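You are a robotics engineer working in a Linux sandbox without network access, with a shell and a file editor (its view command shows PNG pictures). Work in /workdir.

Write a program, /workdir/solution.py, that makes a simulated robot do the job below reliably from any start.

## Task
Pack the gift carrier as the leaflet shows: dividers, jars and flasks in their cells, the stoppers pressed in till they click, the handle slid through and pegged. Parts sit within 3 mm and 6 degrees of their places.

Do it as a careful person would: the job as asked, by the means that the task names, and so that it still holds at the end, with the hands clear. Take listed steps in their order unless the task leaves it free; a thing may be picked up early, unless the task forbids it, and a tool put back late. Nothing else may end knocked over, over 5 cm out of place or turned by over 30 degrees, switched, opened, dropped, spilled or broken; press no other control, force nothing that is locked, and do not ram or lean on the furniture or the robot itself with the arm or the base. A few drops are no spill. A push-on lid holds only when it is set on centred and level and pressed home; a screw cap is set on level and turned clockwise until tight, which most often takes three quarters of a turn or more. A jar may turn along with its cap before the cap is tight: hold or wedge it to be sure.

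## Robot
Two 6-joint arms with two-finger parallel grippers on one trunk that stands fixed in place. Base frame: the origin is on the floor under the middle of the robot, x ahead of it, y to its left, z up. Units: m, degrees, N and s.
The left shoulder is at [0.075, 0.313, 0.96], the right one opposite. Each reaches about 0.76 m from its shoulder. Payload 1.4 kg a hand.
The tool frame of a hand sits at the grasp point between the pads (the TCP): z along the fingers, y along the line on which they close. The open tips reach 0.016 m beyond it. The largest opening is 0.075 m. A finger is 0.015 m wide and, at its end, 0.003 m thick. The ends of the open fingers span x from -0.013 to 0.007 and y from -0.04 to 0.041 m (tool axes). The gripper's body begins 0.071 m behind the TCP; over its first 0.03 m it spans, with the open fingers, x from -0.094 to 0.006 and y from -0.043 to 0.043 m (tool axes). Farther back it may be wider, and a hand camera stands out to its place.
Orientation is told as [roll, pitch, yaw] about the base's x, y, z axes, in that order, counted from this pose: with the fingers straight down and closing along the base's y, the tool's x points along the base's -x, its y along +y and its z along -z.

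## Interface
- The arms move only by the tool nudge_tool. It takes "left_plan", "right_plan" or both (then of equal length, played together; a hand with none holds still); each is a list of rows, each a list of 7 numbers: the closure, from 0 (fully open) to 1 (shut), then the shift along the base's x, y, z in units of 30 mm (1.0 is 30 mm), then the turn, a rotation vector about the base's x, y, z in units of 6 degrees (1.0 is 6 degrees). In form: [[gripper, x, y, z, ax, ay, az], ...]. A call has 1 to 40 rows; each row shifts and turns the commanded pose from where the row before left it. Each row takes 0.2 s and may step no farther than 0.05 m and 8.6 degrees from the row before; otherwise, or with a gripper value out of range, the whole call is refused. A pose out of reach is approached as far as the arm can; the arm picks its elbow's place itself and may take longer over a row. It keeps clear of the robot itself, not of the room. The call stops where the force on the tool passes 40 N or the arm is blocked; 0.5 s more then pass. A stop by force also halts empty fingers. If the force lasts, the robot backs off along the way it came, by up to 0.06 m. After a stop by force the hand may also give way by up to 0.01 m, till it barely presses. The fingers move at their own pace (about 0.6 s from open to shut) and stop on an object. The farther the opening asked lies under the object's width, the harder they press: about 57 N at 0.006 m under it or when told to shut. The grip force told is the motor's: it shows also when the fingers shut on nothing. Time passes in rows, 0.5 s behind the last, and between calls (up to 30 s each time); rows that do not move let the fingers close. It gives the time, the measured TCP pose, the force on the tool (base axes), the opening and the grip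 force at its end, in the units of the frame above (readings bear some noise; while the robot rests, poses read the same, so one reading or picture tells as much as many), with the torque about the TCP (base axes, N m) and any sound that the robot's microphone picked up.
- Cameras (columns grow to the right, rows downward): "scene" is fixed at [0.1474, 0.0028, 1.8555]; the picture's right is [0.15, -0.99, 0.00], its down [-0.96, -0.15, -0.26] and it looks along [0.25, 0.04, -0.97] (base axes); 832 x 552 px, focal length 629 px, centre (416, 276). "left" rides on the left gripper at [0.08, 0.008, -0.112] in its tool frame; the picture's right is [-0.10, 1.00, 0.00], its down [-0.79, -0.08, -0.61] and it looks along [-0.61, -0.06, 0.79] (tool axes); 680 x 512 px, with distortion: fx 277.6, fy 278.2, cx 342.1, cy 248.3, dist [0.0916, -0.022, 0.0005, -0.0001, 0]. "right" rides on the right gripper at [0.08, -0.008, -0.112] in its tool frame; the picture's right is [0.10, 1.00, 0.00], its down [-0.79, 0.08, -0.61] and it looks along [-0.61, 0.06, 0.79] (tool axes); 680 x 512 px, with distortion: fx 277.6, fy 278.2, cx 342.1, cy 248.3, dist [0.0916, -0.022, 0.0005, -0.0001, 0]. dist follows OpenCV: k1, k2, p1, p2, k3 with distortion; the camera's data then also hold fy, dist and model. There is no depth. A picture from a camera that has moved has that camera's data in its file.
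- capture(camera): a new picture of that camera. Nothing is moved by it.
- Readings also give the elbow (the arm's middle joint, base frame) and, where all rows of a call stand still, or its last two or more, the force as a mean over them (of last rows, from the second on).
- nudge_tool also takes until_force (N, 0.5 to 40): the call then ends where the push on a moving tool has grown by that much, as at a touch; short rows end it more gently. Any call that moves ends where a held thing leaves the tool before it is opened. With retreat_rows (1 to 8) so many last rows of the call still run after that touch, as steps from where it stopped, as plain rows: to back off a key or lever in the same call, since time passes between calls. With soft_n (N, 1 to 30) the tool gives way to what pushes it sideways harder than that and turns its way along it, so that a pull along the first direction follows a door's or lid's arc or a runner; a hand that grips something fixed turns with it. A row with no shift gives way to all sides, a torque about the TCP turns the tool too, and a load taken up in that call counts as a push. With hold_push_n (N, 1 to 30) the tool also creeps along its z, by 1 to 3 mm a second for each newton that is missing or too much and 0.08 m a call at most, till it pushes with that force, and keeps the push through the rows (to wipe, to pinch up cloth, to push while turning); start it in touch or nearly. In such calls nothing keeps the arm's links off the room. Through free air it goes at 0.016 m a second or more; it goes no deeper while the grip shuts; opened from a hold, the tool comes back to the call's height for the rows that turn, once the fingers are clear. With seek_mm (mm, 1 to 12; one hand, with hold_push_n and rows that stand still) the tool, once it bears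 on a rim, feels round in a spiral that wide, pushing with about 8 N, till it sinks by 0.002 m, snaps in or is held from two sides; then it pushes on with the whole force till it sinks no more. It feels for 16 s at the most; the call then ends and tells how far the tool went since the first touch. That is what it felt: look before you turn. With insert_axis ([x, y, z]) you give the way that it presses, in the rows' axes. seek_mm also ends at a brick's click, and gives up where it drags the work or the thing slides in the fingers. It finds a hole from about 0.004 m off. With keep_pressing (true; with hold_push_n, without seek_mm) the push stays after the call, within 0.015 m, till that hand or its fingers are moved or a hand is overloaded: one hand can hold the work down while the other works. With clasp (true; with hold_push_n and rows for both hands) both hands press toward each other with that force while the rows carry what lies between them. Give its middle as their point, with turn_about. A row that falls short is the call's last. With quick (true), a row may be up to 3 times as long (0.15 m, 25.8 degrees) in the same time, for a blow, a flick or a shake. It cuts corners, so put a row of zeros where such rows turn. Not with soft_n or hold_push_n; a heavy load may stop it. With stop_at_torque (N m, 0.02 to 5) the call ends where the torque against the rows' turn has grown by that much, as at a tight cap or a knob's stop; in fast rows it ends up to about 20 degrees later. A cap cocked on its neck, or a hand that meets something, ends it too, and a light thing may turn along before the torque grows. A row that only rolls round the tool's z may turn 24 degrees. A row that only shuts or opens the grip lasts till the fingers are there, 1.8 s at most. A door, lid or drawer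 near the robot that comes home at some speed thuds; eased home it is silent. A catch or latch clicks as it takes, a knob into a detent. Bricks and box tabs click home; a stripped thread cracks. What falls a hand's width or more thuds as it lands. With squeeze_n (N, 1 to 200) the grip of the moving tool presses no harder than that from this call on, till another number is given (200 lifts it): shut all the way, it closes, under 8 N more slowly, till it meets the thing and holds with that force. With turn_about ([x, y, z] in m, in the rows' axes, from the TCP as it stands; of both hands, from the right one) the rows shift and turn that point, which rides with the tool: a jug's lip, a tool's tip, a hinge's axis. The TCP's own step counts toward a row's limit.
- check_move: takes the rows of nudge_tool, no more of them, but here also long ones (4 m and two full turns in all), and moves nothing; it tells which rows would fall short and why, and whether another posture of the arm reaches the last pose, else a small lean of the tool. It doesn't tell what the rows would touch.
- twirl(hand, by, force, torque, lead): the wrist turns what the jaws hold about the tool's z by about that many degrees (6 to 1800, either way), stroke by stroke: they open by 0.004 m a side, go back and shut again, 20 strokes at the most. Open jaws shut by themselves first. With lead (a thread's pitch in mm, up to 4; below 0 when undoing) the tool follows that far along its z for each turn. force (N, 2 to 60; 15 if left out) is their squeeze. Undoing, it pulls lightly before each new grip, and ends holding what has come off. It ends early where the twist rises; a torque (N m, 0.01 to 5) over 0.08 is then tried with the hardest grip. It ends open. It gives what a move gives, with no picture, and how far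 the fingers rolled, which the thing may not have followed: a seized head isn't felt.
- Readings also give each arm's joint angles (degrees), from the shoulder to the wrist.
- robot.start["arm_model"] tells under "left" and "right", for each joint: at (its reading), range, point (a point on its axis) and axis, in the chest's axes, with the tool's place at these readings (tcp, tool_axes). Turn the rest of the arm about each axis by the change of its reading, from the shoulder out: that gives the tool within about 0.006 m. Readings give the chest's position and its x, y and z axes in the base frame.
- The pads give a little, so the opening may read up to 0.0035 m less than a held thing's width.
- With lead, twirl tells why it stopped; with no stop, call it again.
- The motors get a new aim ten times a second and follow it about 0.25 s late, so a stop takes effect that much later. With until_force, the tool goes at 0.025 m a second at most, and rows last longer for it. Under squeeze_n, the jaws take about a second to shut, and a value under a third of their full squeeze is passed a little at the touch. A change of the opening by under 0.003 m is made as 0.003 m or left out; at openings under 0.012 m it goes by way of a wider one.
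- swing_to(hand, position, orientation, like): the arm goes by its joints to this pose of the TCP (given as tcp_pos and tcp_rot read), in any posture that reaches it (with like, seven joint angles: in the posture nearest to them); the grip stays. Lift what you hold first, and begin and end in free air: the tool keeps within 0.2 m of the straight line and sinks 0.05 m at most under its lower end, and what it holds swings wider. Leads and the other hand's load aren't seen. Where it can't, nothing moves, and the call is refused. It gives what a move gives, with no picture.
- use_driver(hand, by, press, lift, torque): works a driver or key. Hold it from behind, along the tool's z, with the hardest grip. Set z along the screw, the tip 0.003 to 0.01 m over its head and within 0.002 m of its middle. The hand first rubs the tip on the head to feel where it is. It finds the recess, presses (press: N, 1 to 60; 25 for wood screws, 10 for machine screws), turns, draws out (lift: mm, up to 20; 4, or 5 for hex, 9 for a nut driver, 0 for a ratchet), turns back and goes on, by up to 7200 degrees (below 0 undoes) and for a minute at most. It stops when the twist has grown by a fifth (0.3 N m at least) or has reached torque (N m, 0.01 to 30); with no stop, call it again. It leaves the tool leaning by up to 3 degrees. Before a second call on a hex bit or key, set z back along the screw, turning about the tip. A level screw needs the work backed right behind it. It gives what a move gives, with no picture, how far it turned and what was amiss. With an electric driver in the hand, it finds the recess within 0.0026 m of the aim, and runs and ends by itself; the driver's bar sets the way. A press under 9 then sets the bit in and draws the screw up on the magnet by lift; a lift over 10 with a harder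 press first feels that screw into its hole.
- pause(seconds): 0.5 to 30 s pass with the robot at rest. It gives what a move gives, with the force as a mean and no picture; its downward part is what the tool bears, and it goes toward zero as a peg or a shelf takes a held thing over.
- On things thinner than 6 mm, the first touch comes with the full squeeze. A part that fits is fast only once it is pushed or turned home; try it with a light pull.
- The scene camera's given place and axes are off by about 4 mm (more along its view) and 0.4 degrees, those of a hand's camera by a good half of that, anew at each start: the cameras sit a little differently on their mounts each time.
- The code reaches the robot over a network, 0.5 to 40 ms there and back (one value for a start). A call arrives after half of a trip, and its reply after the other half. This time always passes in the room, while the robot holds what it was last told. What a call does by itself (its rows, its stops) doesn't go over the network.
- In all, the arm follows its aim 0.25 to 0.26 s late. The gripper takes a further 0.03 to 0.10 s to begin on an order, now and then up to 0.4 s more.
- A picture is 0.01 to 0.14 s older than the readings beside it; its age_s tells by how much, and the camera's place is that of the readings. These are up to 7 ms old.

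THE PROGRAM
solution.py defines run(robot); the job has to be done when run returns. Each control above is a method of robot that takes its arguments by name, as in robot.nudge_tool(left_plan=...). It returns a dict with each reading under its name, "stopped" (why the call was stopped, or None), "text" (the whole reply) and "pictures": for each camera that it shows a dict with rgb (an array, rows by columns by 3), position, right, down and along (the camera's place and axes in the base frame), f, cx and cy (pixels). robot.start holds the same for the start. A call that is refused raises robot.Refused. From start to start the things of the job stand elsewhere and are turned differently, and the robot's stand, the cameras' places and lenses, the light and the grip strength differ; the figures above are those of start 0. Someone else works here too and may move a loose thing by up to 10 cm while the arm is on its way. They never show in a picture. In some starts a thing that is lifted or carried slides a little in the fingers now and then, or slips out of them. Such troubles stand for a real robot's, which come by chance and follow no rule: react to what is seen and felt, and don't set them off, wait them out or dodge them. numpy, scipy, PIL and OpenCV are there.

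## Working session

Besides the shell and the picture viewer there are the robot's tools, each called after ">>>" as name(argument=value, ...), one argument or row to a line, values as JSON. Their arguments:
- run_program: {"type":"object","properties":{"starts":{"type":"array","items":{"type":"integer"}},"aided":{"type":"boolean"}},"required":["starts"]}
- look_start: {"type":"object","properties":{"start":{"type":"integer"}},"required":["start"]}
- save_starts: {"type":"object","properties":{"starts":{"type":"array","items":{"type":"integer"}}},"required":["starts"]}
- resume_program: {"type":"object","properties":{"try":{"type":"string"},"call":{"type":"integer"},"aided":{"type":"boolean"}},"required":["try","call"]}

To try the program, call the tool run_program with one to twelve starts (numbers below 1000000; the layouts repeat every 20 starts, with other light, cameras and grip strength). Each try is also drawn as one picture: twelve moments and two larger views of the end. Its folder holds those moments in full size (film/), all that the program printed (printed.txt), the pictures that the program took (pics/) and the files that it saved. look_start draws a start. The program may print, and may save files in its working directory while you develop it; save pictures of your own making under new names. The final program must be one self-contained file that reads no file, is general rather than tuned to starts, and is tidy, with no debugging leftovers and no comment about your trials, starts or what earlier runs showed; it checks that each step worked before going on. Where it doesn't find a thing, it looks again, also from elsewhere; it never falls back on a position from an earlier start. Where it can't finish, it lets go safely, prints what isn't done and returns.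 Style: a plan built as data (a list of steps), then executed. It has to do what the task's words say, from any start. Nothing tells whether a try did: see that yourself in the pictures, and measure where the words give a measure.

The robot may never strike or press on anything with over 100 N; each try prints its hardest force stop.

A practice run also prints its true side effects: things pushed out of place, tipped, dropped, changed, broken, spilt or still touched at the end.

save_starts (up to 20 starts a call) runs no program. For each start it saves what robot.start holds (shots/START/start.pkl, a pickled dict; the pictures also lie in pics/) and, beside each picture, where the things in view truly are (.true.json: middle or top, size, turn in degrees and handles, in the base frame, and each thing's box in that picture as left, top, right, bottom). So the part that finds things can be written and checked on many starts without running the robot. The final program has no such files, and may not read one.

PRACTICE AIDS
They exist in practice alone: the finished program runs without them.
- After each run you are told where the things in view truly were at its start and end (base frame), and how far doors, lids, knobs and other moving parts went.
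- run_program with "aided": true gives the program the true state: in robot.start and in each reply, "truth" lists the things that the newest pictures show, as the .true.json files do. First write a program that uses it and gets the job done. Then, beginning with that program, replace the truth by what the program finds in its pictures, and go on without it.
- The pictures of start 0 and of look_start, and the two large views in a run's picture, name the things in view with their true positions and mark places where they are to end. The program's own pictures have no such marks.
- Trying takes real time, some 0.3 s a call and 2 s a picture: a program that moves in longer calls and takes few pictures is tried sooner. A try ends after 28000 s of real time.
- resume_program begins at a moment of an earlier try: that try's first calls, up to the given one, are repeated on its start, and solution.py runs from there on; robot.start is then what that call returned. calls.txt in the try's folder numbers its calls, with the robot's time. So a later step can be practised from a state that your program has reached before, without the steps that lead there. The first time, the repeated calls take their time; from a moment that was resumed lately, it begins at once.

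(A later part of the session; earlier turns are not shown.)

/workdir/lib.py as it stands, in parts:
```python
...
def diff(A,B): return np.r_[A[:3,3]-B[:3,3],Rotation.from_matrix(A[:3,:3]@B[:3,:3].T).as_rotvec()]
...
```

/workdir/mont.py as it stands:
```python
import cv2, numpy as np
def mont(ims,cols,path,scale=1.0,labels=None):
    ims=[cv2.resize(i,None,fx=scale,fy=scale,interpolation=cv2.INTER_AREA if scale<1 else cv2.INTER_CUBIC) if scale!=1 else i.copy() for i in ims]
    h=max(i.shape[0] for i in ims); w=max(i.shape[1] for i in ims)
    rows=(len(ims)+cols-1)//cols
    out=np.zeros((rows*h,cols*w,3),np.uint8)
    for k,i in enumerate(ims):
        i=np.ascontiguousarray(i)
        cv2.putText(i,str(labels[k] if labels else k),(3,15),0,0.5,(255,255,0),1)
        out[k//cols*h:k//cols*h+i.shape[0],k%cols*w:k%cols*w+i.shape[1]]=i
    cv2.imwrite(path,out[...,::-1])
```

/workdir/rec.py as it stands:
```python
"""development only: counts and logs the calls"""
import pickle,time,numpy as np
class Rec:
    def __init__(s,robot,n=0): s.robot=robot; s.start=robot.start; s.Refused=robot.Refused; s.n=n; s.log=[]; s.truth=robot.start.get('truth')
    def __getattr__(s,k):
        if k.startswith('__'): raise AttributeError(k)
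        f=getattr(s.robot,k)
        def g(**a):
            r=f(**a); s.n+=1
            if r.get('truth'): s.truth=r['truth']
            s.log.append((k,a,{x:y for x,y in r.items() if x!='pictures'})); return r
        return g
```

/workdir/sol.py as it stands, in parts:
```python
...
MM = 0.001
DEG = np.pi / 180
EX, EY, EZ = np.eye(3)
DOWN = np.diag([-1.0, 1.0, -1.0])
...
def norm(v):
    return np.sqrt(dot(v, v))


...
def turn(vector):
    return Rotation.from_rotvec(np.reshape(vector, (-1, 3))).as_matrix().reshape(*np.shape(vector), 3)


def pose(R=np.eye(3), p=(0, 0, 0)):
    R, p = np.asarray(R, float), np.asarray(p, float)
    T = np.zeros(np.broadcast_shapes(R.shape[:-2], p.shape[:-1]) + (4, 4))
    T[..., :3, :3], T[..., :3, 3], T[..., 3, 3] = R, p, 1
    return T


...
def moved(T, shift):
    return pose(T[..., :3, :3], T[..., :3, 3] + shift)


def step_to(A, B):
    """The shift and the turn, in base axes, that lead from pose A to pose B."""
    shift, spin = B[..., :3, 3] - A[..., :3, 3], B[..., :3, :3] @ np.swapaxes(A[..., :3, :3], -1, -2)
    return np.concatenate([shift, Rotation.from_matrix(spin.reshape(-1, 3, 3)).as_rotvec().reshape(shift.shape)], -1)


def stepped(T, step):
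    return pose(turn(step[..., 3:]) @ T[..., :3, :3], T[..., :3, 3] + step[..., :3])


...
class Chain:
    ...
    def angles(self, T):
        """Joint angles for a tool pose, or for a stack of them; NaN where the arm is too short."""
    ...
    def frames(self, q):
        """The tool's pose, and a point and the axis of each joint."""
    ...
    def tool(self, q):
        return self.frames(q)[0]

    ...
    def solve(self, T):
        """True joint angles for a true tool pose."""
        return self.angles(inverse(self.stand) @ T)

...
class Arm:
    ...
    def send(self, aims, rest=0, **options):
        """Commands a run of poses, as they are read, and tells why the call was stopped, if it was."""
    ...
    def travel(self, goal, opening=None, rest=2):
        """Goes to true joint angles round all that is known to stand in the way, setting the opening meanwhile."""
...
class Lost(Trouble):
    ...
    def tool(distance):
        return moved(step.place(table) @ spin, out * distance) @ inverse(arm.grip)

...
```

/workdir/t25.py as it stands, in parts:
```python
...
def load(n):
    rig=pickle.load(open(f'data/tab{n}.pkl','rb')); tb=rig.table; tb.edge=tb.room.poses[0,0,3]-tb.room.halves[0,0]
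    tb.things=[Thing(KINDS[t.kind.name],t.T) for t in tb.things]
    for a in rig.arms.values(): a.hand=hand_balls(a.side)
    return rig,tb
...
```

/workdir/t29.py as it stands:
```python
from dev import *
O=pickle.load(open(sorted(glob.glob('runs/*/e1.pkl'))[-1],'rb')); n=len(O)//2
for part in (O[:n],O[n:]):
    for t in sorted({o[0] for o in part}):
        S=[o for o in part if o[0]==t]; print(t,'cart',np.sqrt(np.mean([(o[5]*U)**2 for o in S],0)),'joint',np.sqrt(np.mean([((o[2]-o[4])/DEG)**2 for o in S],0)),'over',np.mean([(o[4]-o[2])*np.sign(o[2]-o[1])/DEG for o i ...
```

```bash
cd /workdir; python t29.py
```

```text
(2, 0) cart [0.9  0.77 0.52 0.15 0.16 0.19] joint [0.09 0.17 0.33 0.21 0.11 0.17] over [-0.03  0.05  0.1  -0.03  0.03  0.13]
(2, 1) cart [1.48 0.34 1.77 0.21 0.44 0.15] joint [0.06 0.12 0.29 0.23 0.09 0.12] over [ 0.02 -0.1   0.06 -0.01  0.07  0.07]
(2, 2) cart [1.37 0.5  2.01 0.25 0.41 0.03] joint [0.07 0.14 0.34 0.19 0.06 0.06] over [ 0.01  0.09  0.21  0.1  -0.04  0.  ]
(2, 3) cart [1.04 0.48 1.68 0.1  0.23 0.11] joint [0.11 0.13 0.47 0.29 0.08 0.14] over [ 0.04 -0.05  0.4   0.    0.    0.  ]
(4, 0) cart [1.31 0.94 1.65 0.22 0.44 0.21] joint [0.09 0.27 0.39 0.25 0.14 0.23] over [ 0.01 -0.26  0.05 -0.22 -0.07 -0.03]
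(4, 1) cart [0.88 0.55 0.52 0.12 0.19 0.21] joint [0.11 0.16 0.22 0.1  0.21 0.18] over [-0.03 -0.05  0.02 -0.04  0.03  0.02]
(4, 2) cart [0.91 0.76 1.5  0.21 0.29 0.13] joint [0.07 0.17 0.33 0.11 0.14 0.13] over [ 0.    0.1   0.29  0.02  0.06 -0.04]
(4, 3) cart [0.96 0.79 1.47 0.15 0.24 0.16] joint [0.08 0.09 0.38 0.17 0.13 0.15] over [-0.02 -0.02  0.33  0.    0.    0.  ]
(7, 0) cart [0.92 0.61 1.85 0.13 0.23 0.17] joint [0.07 0.09 0.47 0.31 0.15 0.14] over [-0.01  0.07  0.44  0.22  0.07  0.03]
(7, 1) cart [1.5  0.69 1.86 0.21 0.43 0.09] joint [0.1  0.09 0.32 0.18 0.09 0.12] over [ 0.05 -0.06  0.26  0.05 -0.01  0.04]
(7, 2) cart [1.21 0.72 1.56 0.29 0.36 0.08] joint [0.1  0.14 0.26 0.14 0.21 0.06] over [ 0.01 -0.04  0.18  0.04  0.06 -0.02]
(7, 3) cart [1.09 0.43 1.95 0.13 0.34 0.17] joint [0.06 0.16 0.48 0.31 0.09 0.15] over [0.   0.14 0.4  0.   0.   0.  ]
(2, 0) cart [2.1  0.53 2.18 0.1  0.52 0.17] joint [0.06 0.14 0.53 0.18 0.13 0.19] over [-0.01  0.01  0.5  -0.02  0.07  0.12]
(2, 1) cart [1.05 0.27 2.07 0.07 0.37 0.22] joint [0.04 0.15 0.34 0.29 0.1  0.23] over [-0.   -0.02  0.16  0.26  0.04  0.16]
(2, 2) cart [1.25 0.56 1.84 0.14 0.3  0.08] joint [0.05 0.15 0.55 0.29 0.15 0.07] over [-0.03 -0.01  0.55  0.16  0.08  0.03]
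(2, 3) cart [2.2  0.3  1.59 0.1  0.5  0.15] joint [0.04 0.1  0.47 0.17 0.09 0.15] over [-0.01 -0.08  0.27  0.    0.    0.  ]
(4, 0) cart [0.7  0.33 1.19 0.08 0.18 0.11] joint [0.03 0.32 0.58 0.41 0.07 0.13] over [ 0.01  0.07  0.33  0.29  0.03 -0.03]
(4, 1) cart [1.79 0.44 1.62 0.07 0.6  0.11] joint [0.05 0.31 0.43 0.58 0.05 0.11] over [-0.03  0.18  0.19  0.44  0.04 -0.05]
(4, 2) cart [1.95 0.34 1.73 0.17 0.52 0.12] joint [0.06 0.16 0.34 0.23 0.15 0.14] over [-0.05 -0.1   0.15 -0.04  0.07  0.05]
(4, 3) cart [1.   0.64 0.99 0.07 0.33 0.1 ] joint [0.07 0.22 0.39 0.39 0.07 0.14] over [-0.02  0.04  0.02  0.    0.    0.  ]
(7, 0) cart [1.19 0.48 1.14 0.22 0.3  0.22] joint [0.06 0.3  0.56 0.38 0.21 0.22] over [ 0.    0.1   0.36  0.25 -0.01  0.06]
(7, 1) cart [0.72 0.41 2.17 0.12 0.29 0.2 ] joint [0.08 0.23 0.53 0.45 0.16 0.24] over [0.01 0.06 0.42 0.34 0.06 0.13]
(7, 2) cart [1.05 0.7  2.1  0.09 0.25 0.12] joint [0.09 0.28 0.56 0.34 0.09 0.11] over [-0.    0.07  0.17  0.23  0.03 -0.01]
(7, 3) cart [3.67 0.83 2.49 0.15 0.83 0.21] joint [0.08 0.36 0.84 0.31 0.14 0.26] over [0.07 0.05 0.53 0.   0.   0.  ]
```

```bash
cd /workdir; cat > t29.py <<'E'
from dev import *
O=pickle.load(open(sorted(glob.glob('runs/*/e1.pkl'))[-1],'rb')); n=len(O)//2
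pa=O[0][3]
for o in O[1:45]:
    print(o[0],'daim',((o[3]-pa)/DEG)[:4],'dq',((o[4]-o[1])/DEG)[:4],'aim-read',((o[3]-o[4])/DEG)[:4],(o[3]/DEG)[2].round(2),(o[4]/DEG)[2].round(2)); pa=o[3]
E
python t29.py
```

```text
(2, 1) daim [ 0.08  0.09 -0.16  0.14] dq [ 0.19 -0.    0.08 -0.06] aim-read [ 0.09  0.51 -0.85  0.97] 56.83 57.68
(2, 2) daim [-0.05  0.09 -0.2   0.17] dq [-0.    0.15 -0.35  0.21] aim-read [ 0.05  0.45 -0.7   0.92] 56.64 57.33
(2, 3) daim [ 0.   -0.26  0.43 -0.06] dq [0.03 0.   0.26 0.25] aim-read [ 0.02  0.18 -0.53  0.61] 57.06 57.59
(4, 0) daim [-0.3  -2.1   2.67 -2.87] dq [-0.18 -1.55  2.19 -1.66] aim-read [-0.1  -0.36 -0.05 -0.6 ] 59.73 59.78
(4, 1) daim [-0.04 -0.13  0.06 -0.17] dq [-0.01 -0.37  0.31 -0.24] aim-read [-0.13 -0.12 -0.31 -0.52] 59.79 60.1
(4, 2) daim [-0.03  0.39 -0.7  -0.05] dq [ 0.05  0.03 -0.68 -0.17] aim-read [-0.2   0.23 -0.33 -0.4 ] 59.09 59.42
(4, 3) daim [-0.04  0.03  0.93 -0.04] dq [-0.09  0.05  0.93 -0.21] aim-read [-0.15  0.22 -0.34 -0.23] 60.01 60.35
(7, 0) daim [-0.34 -0.89  1.07 -0.67] dq [-0.22 -0.58  1.07 -0.62] aim-read [-0.27 -0.1  -0.34 -0.28] 61.08 61.42
(7, 1) daim [-0.06  0.2  -0.69  0.37] dq [-0.32  0.02 -0.42  0.02] aim-read [-0.02  0.08 -0.61  0.08] 60.39 61.0
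(7, 2) daim [0.2  0.12 0.72 0.24] dq [0.17 0.12 0.32 0.12] aim-read [ 0.01  0.08 -0.21  0.2 ] 61.1 61.32
(7, 3) daim [ 0.09 -0.06 -0.73  0.04] dq [ 0.01 -0.12 -0.76  0.1 ] aim-read [ 0.09  0.15 -0.18  0.14] 60.38 60.56
(2, 0) daim [-0.01  1.32 -1.47  2.06] dq [ 0.08  0.99 -0.95  1.48] aim-read [ 0.    0.48 -0.7   0.72] 58.91 59.61
(2, 1) daim [-0.05  0.04 -0.11  0.05] dq [-0.01  0.06 -0.08  0.09] aim-read [-0.04  0.45 -0.73  0.68] 58.8 59.53
(2, 2) daim [-0.04  0.01 -0.07  0.  ] dq [ 0.06  0.11 -0.24  0.31] aim-read [-0.15  0.35 -0.56  0.37] 58.73 59.29
(2, 3) daim [-0.1   0.17 -0.26  0.15] dq [-0.1   0.28 -0.32  0.04] aim-read [-0.15  0.24 -0.51  0.48] 58.47 58.97
(4, 0) daim [-0.   -3.24  4.52 -2.99] dq [-0.04 -2.52  3.98 -1.85] aim-read [-0.11 -0.48  0.03 -0.66] 62.98 62.95
(4, 1) daim [ 0.04 -0.15 -0.05 -0.08] dq [-0.12 -0.16  0.   -0.16] aim-read [ 0.05 -0.47 -0.02 -0.58] 62.93 62.95
(4, 2) daim [ 0.16 -0.07 -0.06 -0.  ] dq [ 0.28 -0.24 -0.02 -0.03] aim-read [-0.07 -0.3  -0.06 -0.55] 62.87 62.93
(4, 3) daim [-0.    0.32  0.13 -0.01] dq [ 0.01 -0.07  0.22 -0.26] aim-read [-0.09  0.09 -0.16 -0.31] 63.0 63.15
(7, 0) daim [-1.66  3.04 -4.35  1.36] dq [-1.69  3.09 -4.52  0.92] aim-read [-0.07  0.05  0.01  0.13] 58.64 58.63
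(7, 1) daim [ 0.08 -0.59  0.94 -1.22] dq [ 0.06 -0.21  1.09 -0.66] aim-read [-0.05 -0.33 -0.13 -0.43] 59.58 59.72
(7, 2) daim [ 0.01  0.12 -0.81  1.11] dq [-0.09 -0.26 -0.36  0.01] aim-read [ 0.05  0.05 -0.58  0.67] 58.78 59.35
(7, 3) daim [ 0.06  0.4   0.79 -0.11] dq [0.06 0.24 0.32 0.26] aim-read [ 0.05  0.2  -0.1   0.3 ] 59.57 59.67
(2, 0) daim [ 1.22 -2.68  2.59 -1.86] dq [ 1.28 -2.27  2.69 -0.98] aim-read [-0.01 -0.21 -0.19 -0.58] 62.17 62.36
(2, 1) daim [-0.07  0.13 -0.68 -0.01] dq [-0.12 -0.13 -0.57 -0.23] aim-read [ 0.04  0.04 -0.31 -0.35] 61.48 61.79
(2, 2) daim [0.06 0.47 0.8  1.11] dq [0.14 0.16 1.03 0.17] aim-read [-0.05  0.35 -0.53  0.59] 62.28 62.82
(2, 3) daim [-0.05 -0.15 -0.85 -0.03] dq [-0.28  0.16 -1.24  0.44] aim-read [ 0.18  0.04 -0.14  0.12] 61.43 61.58
(4, 0) daim [ 0.11  1.38 -1.44  1.  ] dq [ 0.33  0.84 -0.8   0.4 ] aim-read [-0.04  0.58 -0.78  0.73] 59.99 60.77
(4, 1) daim [-0.18  0.16 -0.15  0.19] dq [-0.26  0.05  0.04  0.2 ] aim-read [ 0.04  0.69 -0.97  0.72] 59.84 60.81
(4, 2) daim [ 0.12  0.14 -0.17  0.09] dq [ 0.12  0.62 -0.72  0.37] aim-read [ 0.04  0.22 -0.43  0.44] 59.67 60.1
(4, 3) daim [ 0.13 -0.53  0.6   0.09] dq [ 0.16 -0.29  0.66  0.02] aim-read [ 0.02 -0.03 -0.49  0.52] 60.27 60.76
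(7, 0) daim [ 0.56  2.39 -3.76  1.75] dq [ 0.58  1.98 -3.68  1.71] aim-read [ 0.01  0.37 -0.56  0.56] 56.51 57.07
(7, 1) daim [-0.05 -0.2   0.74  0.02] dq [0.   0.08 0.8  0.33] aim-read [-0.05  0.09 -0.62  0.25] 57.26 57.88
(7, 2) daim [-0.05 -0.4  -0.86 -1.15] dq [-0.15 -0.16 -1.02 -0.48] aim-read [ 0.05 -0.15 -0.46 -0.42] 56.4 56.86
(7, 3) daim [ 0.01 -0.13  1.05 -0.09] dq [ 0.05 -0.36  1.13 -0.38] aim-read [ 0.01  0.09 -0.54 -0.13] 57.45 57.99
(2, 0) daim [-0.74 -1.85  2.28 -1.8 ] dq [-0.67 -1.89  2.44 -1.5 ] aim-read [-0.05  0.13 -0.7  -0.42] 59.73 60.43
(2, 1) daim [-0.    0.58 -0.79 -0.05] dq [-0.1   0.08 -0.62 -0.35] aim-read [ 0.04  0.64 -0.87 -0.13] 58.94 59.81
(2, 2) daim [0.1  0.04 0.72 1.12] dq [0.16 0.33 0.22 0.45] aim-read [-0.02  0.35 -0.36  0.54] 59.67 60.03
(2, 3) daim [-0.08 -0.29 -0.8   0.1 ] dq [-0.14 -0.05 -0.89  0.4 ] aim-read [ 0.04  0.11 -0.27  0.24] 58.86 59.14
(4, 0) daim [0.89 1.27 0.8  0.16] dq [0.74 0.74 1.34 0.03] aim-read [ 0.2   0.64 -0.82  0.38] 59.66 60.48
(4, 1) daim [ 0.05  0.1  -1.   -0.22] dq [ 0.19  0.34 -1.07 -0.1 ] aim-read [ 0.06  0.39 -0.75  0.26] 58.66 59.41
(4, 2) daim [-0.1  -0.54  0.74  0.27] dq [-0.07 -0.18  0.67  0.01] aim-read [ 0.03  0.03 -0.68  0.52] 59.4 60.09
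(4, 3) daim [ 0.01 -0.06 -0.74 -0.03] dq [ 0.06  0.06 -0.9   0.19] aim-read [-0.02 -0.09 -0.53  0.31] 58.66 59.19
(7, 0) daim [-0.47  0.88  0.67 -1.14] dq [-0.45  0.41  0.85 -0.74] aim-read [-0.04  0.39 -0.71 -0.09] 59.33 60.04
```

```bash
cd /workdir; cat > t29.py <<'E'
from harness import *
np.set_printoptions(precision=2,suppress=True,linewidth=200)
rig,_,_=pickle.load(open('runs/010_start8/ck0.pkl','rb')); c=rig.arms['right'].chain
O=pickle.load(open('runs/012_start8/e1.pkl','rb')); n=len(O)//2
for part in (O[:n],O[n:]):
    A=np.array([o[3] for o in part]); Q=np.array([o[4] for o in part]); E=step_to(c.tool(Q),c.tool(A))*U; D=step_to(c.tool(A[:-1]),c.tool(A[1:]))*U
    print('mean',E.mean(0),'sd',E.std(0)); print(np.corrcoef(((A-Q)).T)); print('joint sd',((A-Q)/DEG).std(0))
    for e,d,o in zip(E[1:20],D,part[1:]): print(o[0],d,e)
    print('regress on own step',[np.polyfit(np.clip(D[:,k],-2,2),E[1:,k],1)[0].round(2) for k in range(3)])
E
python t29.py
```

```text
mean [ 1.08  0.49  1.29  0.03 -0.22 -0.03] sd [1.46 0.97 1.33 0.37 0.56 0.45]
[[ 1.    0.1  -0.13  0.15 -0.58  0.45]
 [ 0.1   1.   -0.76  0.76  0.19  0.1 ]
 [-0.13 -0.76  1.   -0.69 -0.14 -0.21]
 [ 0.15  0.76 -0.69  1.    0.14  0.2 ]
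 [-0.58  0.19 -0.14  0.14  1.   -0.6 ]
 [ 0.45  0.1  -0.21  0.2  -0.6   1.  ]]
joint sd [0.11 0.29 0.27 0.49 0.45 0.44]
(2, 1) [-0.28  0.72  0.12  0.06  0.04 -0.34] [-0.39 -0.68  0.47 -0.57  0.31 -0.57]
(2, 2) [-0.23  0.51  0.23  0.22  0.19 -0.03] [-1.02 -0.38  0.09 -0.34  0.5  -0.5 ]
(2, 3) [-1.2  -0.79 -0.27 -0.08  0.08 -0.02] [-0.32 -0.56  1.12 -0.25  0.11 -0.42]
(4, 0) [ 0.24  1.75  1.69  2.08 -1.3   1.17] [ 1.82  1.59  2.72  0.79 -0.62  0.73]
(4, 1) [ 0.44  0.02  0.66  0.13 -0.2   0.08] [ 2.47  2.    2.38  0.81 -0.53  0.81]
(4, 2) [ 2.6   1.39  0.88  0.21 -0.29  0.08] [ 2.57  1.4   0.16  0.55 -0.14  0.84]
(4, 3) [-2.54 -1.82 -4.61 -0.46  0.79 -0.14] [ 2.03  0.98  0.24  0.39 -0.1   0.59]
(7, 0) [-0.76 -1.75  0.85  0.66 -0.33 -1.41] [ 2.36  0.63  2.3   0.73 -0.45 -0.51]
(7, 1) [ 2.61 -2.66  2.08 -0.86 -0.62 -0.42] [ 2.48 -0.43  2.48 -0.17 -0.67 -0.59]
(7, 2) [-3.67 -0.58 -4.31 -0.54  0.93  0.13] [ 0.41 -0.72  0.47 -0.28 -0.12 -0.37]
(7, 3) [ 1.92  1.49  3.84  0.29 -0.69  0.03] [ 0.24 -0.02 -0.08 -0.25 -0.06 -0.24]
(2, 0) [-3.63  0.83 -2.48 -0.31  2.29  2.23] [-0.6   0.5  -0.06 -0.06  0.6   0.56]
(2, 1) [ 1.59 -2.25  0.41 -0.65 -0.52 -1.33] [ 0.6  -0.95  0.35 -0.43  0.18 -0.39]
(2, 2) [-0.92  2.02  0.1   0.73  0.43  0.88] [0.38 0.57 0.15 0.28 0.39 0.36]
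(2, 3) [ 0.68 -0.38  0.11 -0.02  0.04 -0.14] [-0.24  0.19  0.56  0.25  0.44  0.33]
(4, 0) [-3.23 -6.11  0.6  -0.18 -2.19 -1.34] [ 2.92 -0.42  3.16  0.25 -1.16 -0.4 ]
(4, 1) [ 0.26  0.23  1.22  0.03 -0.21  0.69] [ 2.38  0.11  3.38  0.09 -1.11  0.36]
(4, 2) [-0.06  0.42  0.8  -0.15 -0.18  0.49] [ 2.82 -0.47  2.47  0.02 -0.95  0.41]
(4, 3) [-0.02 -0.35 -2.58 -0.3   0.34  0.05] [ 2.5  -0.72  0.39 -0.22 -0.48  0.3 ]
regress on own step [np.float64(0.23), np.float64(0.28), np.float64(0.43)]
mean [ 1.3   1.5   1.1   0.02 -0.15 -0.11] sd [1.7  0.91 1.65 0.37 0.53 0.4 ]
[[ 1.   -0.   -0.19  0.02 -0.57  0.18]
 [-0.    1.   -0.76  0.82  0.03 -0.03]
 [-0.19 -0.76  1.   -0.61  0.06  0.13]
 [ 0.02  0.82 -0.61  1.   -0.05  0.02]
 [-0.57  0.03  0.06 -0.05  1.   -0.28]
 [ 0.18 -0.03  0.13  0.02 -0.28  1.  ]]
joint sd [0.08 0.33 0.41 0.44 0.38 0.4 ]
(2, 1) [ 1.6   1.6  -2.21  1.   -0.38  1.08] [ 3.04  1.65  2.92  0.37 -0.87  0.17]
(2, 2) [-1.02 -2.14  7.1  -0.92 -0.2  -1.27] [-0.28  0.41  3.32 -0.21 -0.23 -0.52]
(2, 3) [-3.41  0.69 -7.76 -0.23  1.35  0.1 ] [ 1.31  0.19  0.56 -0.44 -0.24 -0.36]
(4, 0) [ 3.98  1.05  0.69  1.64 -3.16  3.29] [ 3.49  1.94  3.15  0.5  -0.9   0.53]
(4, 1) [-2.79 -0.22 -1.16 -0.16  1.04 -0.1 ] [ 2.    2.32  0.89  0.44 -0.14  0.33]
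(4, 2) [ 1.05  1.62 -0.58  0.28 -0.23 -0.85] [ 0.45  2.83 -0.98  0.33  0.13 -0.45]
(4, 3) [-3.57 -0.53 -3.66  0.09  0.86 -0.04] [ 0.68  2.1  -0.44  0.31  0.1  -0.35]
(7, 0) [ 2.38 -0.58 11.69 -1.29 -0.76 -1.65] [-0.64  1.22  0.75 -0.28  0.1  -0.69]
(7, 1) [ 1.23  3.56  0.67  1.2  -0.71  0.04] [ 2.6   3.07  3.12  0.6  -0.61 -0.29]
(7, 2) [-2.15 -1.6  -0.66 -0.21  1.02  0.97] [-0.35  0.87 -0.14  0.37  0.51  0.58]
(7, 3) [-2.79 -1.22 -3.28 -0.03  0.71 -0.22] [ 2.25  2.25  1.47  0.42 -0.33  0.19]
(2, 0) [10.24 -1.54 -1.57 -0.12 -0.71  1.7 ] [-0.01  1.82 -1.1   0.48  0.3   0.27]
(2, 1) [ 0.63  0.49 -4.4   0.12 -0.1  -0.51] [ 2.82  2.11 -0.7   0.61 -0.44 -0.26]
(2, 2) [-1.81  0.13  4.61  0.08  0.23 -0.46] [-0.49  2.14  0.61  0.46  0.13 -0.64]
(2, 3) [-3.28 -0.27 -4.22  0.01  0.96 -0.01] [ 0.13  1.67  0.38  0.48  0.14 -0.49]
(4, 0) [ 0.9   0.46  4.4   0.17 -2.41 -0.01] [ 4.33  2.13  3.19  0.49 -1.16 -0.36]
(4, 1) [ 1.57 -1.8   1.51 -0.64 -0.36  0.74] [ 3.5   0.63  3.3  -0.1  -0.76  0.33]
(4, 2) [-4.37  0.1  -2.85 -0.1   1.48  0.17] [-0.68  1.03 -0.05 -0.16  0.62  0.2 ]
(4, 3) [-3.17  0.51 -2.17 -0.05  0.56  0.24] [-1.75  0.84 -0.52 -0.09  0.59  0.22]
regress on own step [np.float64(0.32), np.float64(0.27), np.float64(0.42)]
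```

```bash
cd /workdir; cat > t29.py <<'E'
from harness import *
np.set_printoptions(precision=2,suppress=True,linewidth=200)
rig,_,_=pickle.load(open('runs/010_start8/ck0.pkl','rb')); c=rig.arms['right'].chain
O=pickle.load(open('runs/012_start8/e1.pkl','rb')); n=len(O)//2
P=[o for o in pickle.load(open('runs/011_start8/e1.pkl','rb'))]; m=len(P)//2
sets=[(np.array([o[3] for o in p]),np.array([o[4] for o in p])) for p in (O[:n],O[n:])]+[(np.array([o[1] for o in p if o[0]!='w']),np.array([o[2] for o in p if o[0]!='w'])) for p in (P[:m],P[m:])]
for A,Q in sets:
    E=step_to(c.tool(Q),c.tool(A)); print('mean',(E*U).mean(0),'sd',(E*U).std(0))
    for g in (0,0.5,1,2,3):
        C=c.angles(moved(c.tool(A),g*E[:,:3])); e=(C-Q)/DEG; dq=np.diff(Q,axis=0)/DEG; out=[]
        for j in range(6):
            ok=abs(dq[:,j])>.3; M=np.c_[np.sign(dq[ok,j]),np.ones(ok.sum())]; x=np.linalg.lstsq(M,e[1:][ok,j],rcond=None)[0]; out.append('%.2f/%.2f'%(x[0],(e[1:][ok,j]-M@x).std()))
        print('  g',g,out)
E
python t29.py
```

```text
mean [ 1.08  0.49  1.29  0.03 -0.22 -0.03] sd [1.46 0.97 1.33 0.37 0.56 0.45]
  g 0 ['0.06/0.08', '0.25/0.19', '0.06/0.25', '0.41/0.21', '0.45/0.15', '0.41/0.19']
  g 0.5 ['0.06/0.11', '0.08/0.26', '-0.09/0.44', '0.22/0.21', '0.43/0.14', '0.40/0.22']
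  g 1 ['0.07/0.18', '-0.10/0.37', '-0.24/0.75', '0.02/0.27', '0.41/0.14', '0.39/0.27']
  g 2 ['0.07/0.34', '-0.46/0.62', '-0.55/1.45', '-0.37/0.46', '0.37/0.14', '0.36/0.40']
  g 3 ['0.08/0.50', '-0.83/0.88', '-0.86/2.18', '-0.78/0.69', '0.34/0.15', '0.33/0.55']
mean [ 1.3   1.5   1.1   0.02 -0.15 -0.11] sd [1.7  0.91 1.65 0.37 0.53 0.4 ]
  g 0 ['0.11/0.05', '0.19/0.24', '-0.03/0.39', '0.32/0.30', '0.45/0.13', '0.38/0.15']
  g 0.5 ['0.07/0.06', '-0.10/0.30', '-0.46/0.74', '-0.07/0.29', '0.44/0.13', '0.38/0.15']
  g 1 ['0.04/0.08', '-0.42/0.46', '-0.91/1.34', '-0.47/0.46', '0.43/0.13', '0.38/0.16']
  g 2 ['-0.03/0.12', '-1.12/0.93', '-1.89/2.77', '-1.35/0.99', '0.42/0.14', '0.37/0.22']
  g 3 ['-0.11/0.16', '-1.97/1.64', '-3.05/4.58', '-2.37/1.72', '0.41/0.14', '0.36/0.30']
mean [ 0.35 -0.2   0.93 -0.01 -0.22 -0.  ] sd [1.7  1.57 1.16 0.44 0.39 0.41]
  g 0 ['0.02/0.12', '0.14/0.24', '-0.06/0.32', '0.44/0.28', '0.51/0.13', '0.47/0.13']
  g 0.5 ['0.05/0.15', '0.12/0.48', '-0.03/0.64', '0.35/0.28', '0.48/0.13', '0.49/0.15']
  g 1 ['0.08/0.20', '0.10/0.76', '-0.00/0.98', '0.26/0.35', '0.46/0.13', '0.51/0.20']
  g 2 ['0.14/0.30', '0.07/1.35', '0.05/1.70', '0.07/0.58', '0.41/0.13', '0.55/0.33']
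  g 3 ['0.20/0.40', '0.03/1.94', '0.09/2.44', '-0.12/0.84', '0.37/0.14', '0.60/0.48']
mean [ 1.04  0.25  1.42  0.13 -0.16  0.  ] sd [1.84 1.37 1.92 0.42 0.47 0.4 ]
  g 0 ['0.03/0.04', '0.18/0.24', '-0.15/0.48', '0.25/0.27', '0.47/0.13', '0.50/0.17']
  g 0.5 ['0.07/0.07', '0.11/0.29', '-0.62/1.01', '-0.09/0.47', '0.46/0.13', '0.54/0.20']
  g 1 ['0.11/0.13', '0.03/0.46', '-1.11/1.68', '-0.44/0.76', '0.45/0.13', '0.58/0.25']
  g 2 ['0.19/0.25', '-0.14/0.91', '-2.12/3.17', '-1.18/1.39', '0.42/0.13', '0.66/0.37']
  g 3 ['0.27/0.38', '-0.35/1.42', '-3.23/4.87', '-1.98/2.06', '0.40/0.12', '0.74/0.50']
```

```bash
cd /workdir; cat >> t29.py <<'E'
print('DLS')
def score(make,verbose=False):
    tot=[]
    for A,Q in sets:
        e=np.array([make(q)@(a-q) for a,q in zip(A,Q)])/DEG; dq=np.diff(Q,axis=0)/DEG; out=[]
        for j in range(6):
            ok=abs(dq[:,j])>.3; M=np.c_[np.sign(dq[ok,j]),np.ones(ok.sum())]; x=np.linalg.lstsq(M,e[1:][ok,j],rcond=None)[0]; r=(e[1:][ok,j]-M@x).std(); out.append('%.2f%+.2f/%.2f'%(x[0],x[1],r)); tot.append(r/max(x[0],.01))
        if verbose: print('   ',out)
    return np.mean(np.minimum(np.reshape(tot,(-1,6))[:,1:4],3))
def dls(lam,w,it=1):
    def make(q):
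        tool,pts,ax=c.frames(q); J=np.r_[np.cross(ax,tool[:3,3]-pts).T,w*ax.T]; G=np.linalg.solve(J.T@J+lam**2*np.eye(6),J.T@J); return np.eye(6)-np.linalg.matrix_power(np.eye(6)-G,it)
    return make
res=sorted((score(dls(l,w)),l,w) for l in (.01,.02,.03,.05,.07,.1,.15,.2,.3) for w in (.05,.1,.2,.3,.5,1)); print(res[:6]); score(dls(*res[0][1:]),True)
for A,Q in sets:
    e=(A-Q)[1:]/DEG; s=np.clip(np.diff(Q,axis=0)/DEG/.3,-1,1); M=np.c_[s,np.ones(len(s))]; x=np.linalg.lstsq(M,e,rcond=None)[0]; print(x.T,(e-M@x).std(0))
E
python t29.py | sed -n '/DLS/,$p'
```

```text
DLS
[(np.float64(1.3150406108167398), 0.3, 0.3), (np.float64(1.319925076359015), 0.3, 0.2), (np.float64(1.3250461179463353), 0.3, 0.5), (np.float64(1.3396058353858573), 0.3, 1), (np.float64(1.3456009329256073), 0.3, 0.1), (np.float64(1.350617195506184), 0.2, 0.3)]
    ['-0.03-0.04/0.08', '0.11-0.05/0.05', '-0.05-0.11/0.12', '0.18-0.10/0.06', '0.20+0.00/0.06', '0.16+0.02/0.08']
    ['0.01+0.10/0.05', '0.12-0.08/0.07', '-0.08-0.10/0.12', '0.14-0.08/0.09', '0.21+0.03/0.06', '0.17+0.12/0.06']
    ['0.05-0.02/0.06', '0.08-0.08/0.04', '0.01-0.03/0.11', '0.23-0.05/0.10', '0.24-0.02/0.07', '0.21-0.02/0.05']
    ['0.04+0.01/0.06', '0.14-0.09/0.05', '-0.09-0.10/0.13', '0.18-0.03/0.10', '0.24+0.03/0.08', '0.24+0.01/0.08']
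[[ 0.01  0.    0.01  0.03 -0.04 -0.01  0.02]
 [ 0.04  0.27 -0.01  0.    0.01  0.    0.11]
 [-0.03 -0.09  0.03 -0.   -0.04 -0.06 -0.44]
 [ 0.05  0.08 -0.01  0.41  0.03  0.03  0.08]
 [ 0.04  0.09 -0.04 -0.06  0.51 -0.03 -0.08]
 [-0.15 -0.03  0.02  0.12 -0.11  0.48 -0.  ]] [0.1  0.21 0.25 0.32 0.31 0.31]
[[ 0.05 -0.03 -0.01  0.01 -0.02 -0.02  0.16]
 [ 0.24  0.12 -0.01  0.1   0.13 -0.06  0.29]
 [-0.2   0.05 -0.03 -0.08 -0.04  0.13 -0.82]
 [ 0.26 -0.08 -0.01  0.37  0.12 -0.06  0.33]
 [-0.1   0.01  0.06  0.06  0.4  -0.03 -0.02]
 [-0.02 -0.01  0.04  0.04 -0.01  0.44  0.27]] [0.07 0.28 0.38 0.34 0.24 0.25]
[[ 0.02  0.01 -0.02 -0.   -0.01  0.01 -0.  ]
 [-0.05  0.12  0.04 -0.1   0.02 -0.05 -0.1 ]
 [ 0.07  0.13  0.03  0.11  0.03  0.01 -0.02]
 [-0.08 -0.04  0.12  0.44 -0.01 -0.02 -0.06]
 [ 0.03  0.05  0.04 -0.02  0.48  0.03 -0.05]
 [-0.09 -0.05  0.07  0.09  0.    0.5  -0.03]] [0.1  0.19 0.29 0.32 0.22 0.25]
[[ 0.06  0.01  0.01  0.01  0.01 -0.   -0.02]
 [ 0.    0.16 -0.   -0.07  0.    0.03  0.13]
 [-0.04  0.15 -0.05  0.18  0.19  0.06 -0.64]
 [-0.   -0.11 -0.08  0.15  0.   -0.04  0.28]
 [ 0.03  0.09  0.02  0.01  0.52  0.09  0.09]
 [-0.02  0.1  -0.05 -0.04 -0.03  0.5   0.  ]] [0.07 0.23 0.4  0.41 0.2  0.21]
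```

```bash
cd /workdir; cat > e1.py <<'E'
arm=rig.arms['right']; c=arm.chain; out=[]; rng=np.random.default_rng(1)
for P,tilt in (([.40,-.12,1.0],15),([.52,-.28,.89],5),([.38,-.15,.92],-45)):
    T=pose(turn(-EY*tilt*DEG)@turn(EZ*DEG*20)@DOWN,P)
    if tilt<0: T=pose(turn(EX*40*DEG)@turn(EZ*DEG*70)@DOWN,P)
    arm.travel(c.solve(T),0.03); R=arm.read
    for i in range(6):
        rows,rest,stp=((2,0,4),(3,1,4),(2,1,2.5))[i%3]; goal=stepped(R,rng.normal(size=6)*np.repeat([4*MM,1*DEG],3)); lead=np.zeros(6)
        arm.send(stepped(arm.aim,step_to(arm.aim,moved(goal,EZ*25*MM))*np.linspace(0,1,4)[1:,None]),1); lead=step_to(arm.read,arm.aim)*[1,1,1,0,0,0]; ms=[]
        for k in range(1,8):
            g=moved(goal,EZ*(25-stp*k)*MM); arm.send(stepped(arm.aim,step_to(arm.aim,stepped(g,lead))*np.linspace(0,1,rows+1)[1:,None]),rest)
            m=step_to(arm.read,g); ms.append(m*U); lead=lead+m*[.7,.7,.7,.3,.3,.3]
        out.append(((rows,rest,stp),np.array(ms)))
pickle.dump(out,open('e1.pkl','wb'))
E
cat > t29.py <<'E'
from dev import *
O=pickle.load(open(sorted(glob.glob('runs/*/e1.pkl'))[-1],'rb'))
for t,m in O: print(t,'lat',norm(m[:,:2]),'z',m[:,2],'rot',norm(m[-3:,3:]))
E
```

```text
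(no output)
```

>>> resume_program(
  try="010_start8",
  call=65,
)

```text
start 8: the program ran to its end; ended at 320 s after 147 calls; force stops 0; side effects: none; picture: runs/013_start8/film.png
truly, at the start (base frame, m): gift carrier middle [0.465, 0.037, 0.846], turned -116.0 degrees; long card divider middle [0.603, -0.276, 0.798], turned -95.0 degrees; carrier handle middle [0.453, -0.263, 0.787], turned -95.0 degrees; small ajvar jar middle [0.474, 0.244, 0.818], turned 162.0 degrees; brandy flask middle [0.552, 0.408, 0.827], turned 159.0 degrees; small plum butter jar middle [0.468, 0.408, 0.818], turned -90.0 degrees; brandy flask middle [0.568, 0.32, 0.827], turned -90.0 degrees; small apricot jar middle [0.468, 0.32, 0.818], turned -90.0 degrees; brandy flask middle [0.568, 0.232, 0.827], turned -90.0 degrees; short card divider middle [0.553, -0.272, 0.798], turned -95.0 degrees; handle peg middle [0.377, -0.348, 0.777], turned -15.0 degrees; short card divider middle [0.505, -0.267, 0.798], turned -95.0 degrees; handle peg middle [0.551, -0.367, 0.777], turned -146.0 degrees; flask stopper middle [0.34, 0.26, 0.773], turned 114.0 degrees; flask stopper middle [0.381, 0.463, 0.773], turned 140.0 degrees; flask stopper middle [0.349, 0.362, 0.783], turned -114.0 degrees
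truly, at the end (base frame, m): gift carrier middle [0.412, 0.031, 0.846], turned -95.0 degrees; long card divider middle [0.603, -0.276, 0.798], turned -95.0 degrees; carrier handle middle [0.453, -0.263, 0.787], turned -95.0 degrees; small ajvar jar middle [0.474, 0.244, 0.818], turned 162.0 degrees; brandy flask middle [0.552, 0.408, 0.827], turned 159.0 degrees; small plum butter jar middle [0.468, 0.408, 0.818], turned -90.0 degrees; brandy flask middle [0.568, 0.32, 0.827], turned -90.0 degrees; small apricot jar middle [0.468, 0.32, 0.818], turned -90.0 degrees; brandy flask middle [0.568, 0.232, 0.827], turned -90.0 degrees; short card divider middle [0.553, -0.272, 0.798], turned -95.0 degrees; short card divider middle [0.505, -0.267, 0.798], turned -95.0 degrees; handle peg middle [0.551, -0.367, 0.777], turned -146.0 degrees; flask stopper middle [0.34, 0.26, 0.773], turned 114.0 degrees; flask stopper middle [0.381, 0.463, 0.773], turned 140.0 degrees; flask stopper middle [0.349, 0.362, 0.783], turned -114.0 degrees; divider board middle [0.493, -0.266, 0.778], turned -95.0 degrees
```

```bash
cd /workdir; python t29.py
```

```text
(2, 0, 4) lat [3.53 2.23 0.98 0.58 0.16 0.09 0.84] z [ 2.52 -0.08 -1.38  1.62 -0.38 -0.08  0.42] rot [0.3  0.21 0.1 ]
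(3, 1, 4) lat [0.85 2.43 2.25 0.42 0.5  0.58 0.13] z [-0.24 -2.44 -0.44  0.36 -0.84  0.06 -0.04] rot [0.19 0.32 0.18]
(2, 1, 2.5) lat [1.37 2.34 0.99 0.45 1.07 0.43 0.16] z [ 0.47 -0.43 -0.23 -1.33 -0.03  0.77  1.67] rot [0.31 0.4  0.14]
(2, 0, 4) lat [2.32 2.09 0.73 0.32 0.28 0.85 0.48] z [-0.37 -0.27 -1.57  2.43  1.03 -0.27  0.63] rot [0.53 0.29 0.4 ]
(3, 1, 4) lat [3.11 1.61 0.92 0.64 0.07 0.49 0.65] z [ 0.9  0.1 -0.4 -0.2  0.6 -0.1 -0.1] rot [0.19 0.11 0.11]
(2, 1, 2.5) lat [4.17 1.83 0.94 0.14 0.14 0.41 0.33] z [ 2.09  0.59 -1.81 -0.21  0.69  0.79  1.39] rot [0.31 0.31 0.14]
(2, 0, 4) lat [1.56 2.04 1.35 0.96 0.76 0.33 0.26] z [-0.33 -2.03  0.17 -4.03  0.97  1.17  0.27] rot [0.4 0.2 0.3]
(3, 1, 4) lat [3.53 1.61 1.01 0.34 0.7  0.43 0.44] z [ 2.71 -1.49  0.31  0.01 -1.49  3.61  1.81] rot [0.25 0.24 0.17]
(2, 1, 2.5) lat [1.44 2.4  1.64 2.03 1.59 2.66 1.7 ] z [ 0.28 -1.62  0.98 -3.52  3.38 -2.52  1.98] rot [0.67 0.61 0.53]
(2, 0, 4) lat [2.06 1.58 0.31 1.5  0.22 0.5  0.94] z [-0.14 -1.54 -2.64  2.96  0.86 -0.54  0.56] rot [0.3  0.3  0.24]
(3, 1, 4) lat [3.64 0.92 1.   0.73 1.12 0.8  0.11] z [ 3.17 -2.03  0.77  0.37 -0.73 -0.73  2.07] rot [0.42 0.28 0.36]
(2, 1, 2.5) lat [3.27 2.16 0.87 0.65 0.06 0.29 0.78] z [ 2.2  0.7 -2.1  0.6  1.   1.2  1.5] rot [0.36 0.13 0.33]
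(2, 0, 4) lat [0.83 2.2  1.18 1.55 0.73 0.59 0.38] z [-1.09 -1.59 -1.49  0.21 -0.69 -0.09  0.91] rot [0.38 0.35 0.45]
(3, 1, 4) lat [1.06 1.67 1.36 0.22 0.3  1.16 0.88] z [-1.7 -2.8 -1.1 -0.8 -0.3  0.6  0.3] rot [0.15 0.26 0.2 ]
(2, 1, 2.5) lat [0.89 1.47 0.26 0.37 0.37 0.54 0.48] z [-1.06 -0.56  0.64  0.44 -0.46 -0.96  0.14] rot [0.37 0.51 0.18]
(2, 0, 4) lat [0.68 3.05 0.88 0.53 0.75 0.76 1.68] z [-1.88 -1.38 -2.18  0.02 -0.08  0.92 -0.88] rot [0.34 0.32 0.13]
(3, 1, 4) lat [1.34 2.38 0.98 0.42 1.08 1.27 0.75] z [-0.8 -1.2 -2.2 -1.1 -0.1 -0.6  0.6] rot [0.17 0.06 0.15]
(2, 1, 2.5) lat [0.53 2.96 2.11 0.41 0.7  0.1  0.34] z [-1.22 -0.52 -1.72 -1.42 -0.52 -0.02  0.38] rot [0.36 0.4  0.31]
```

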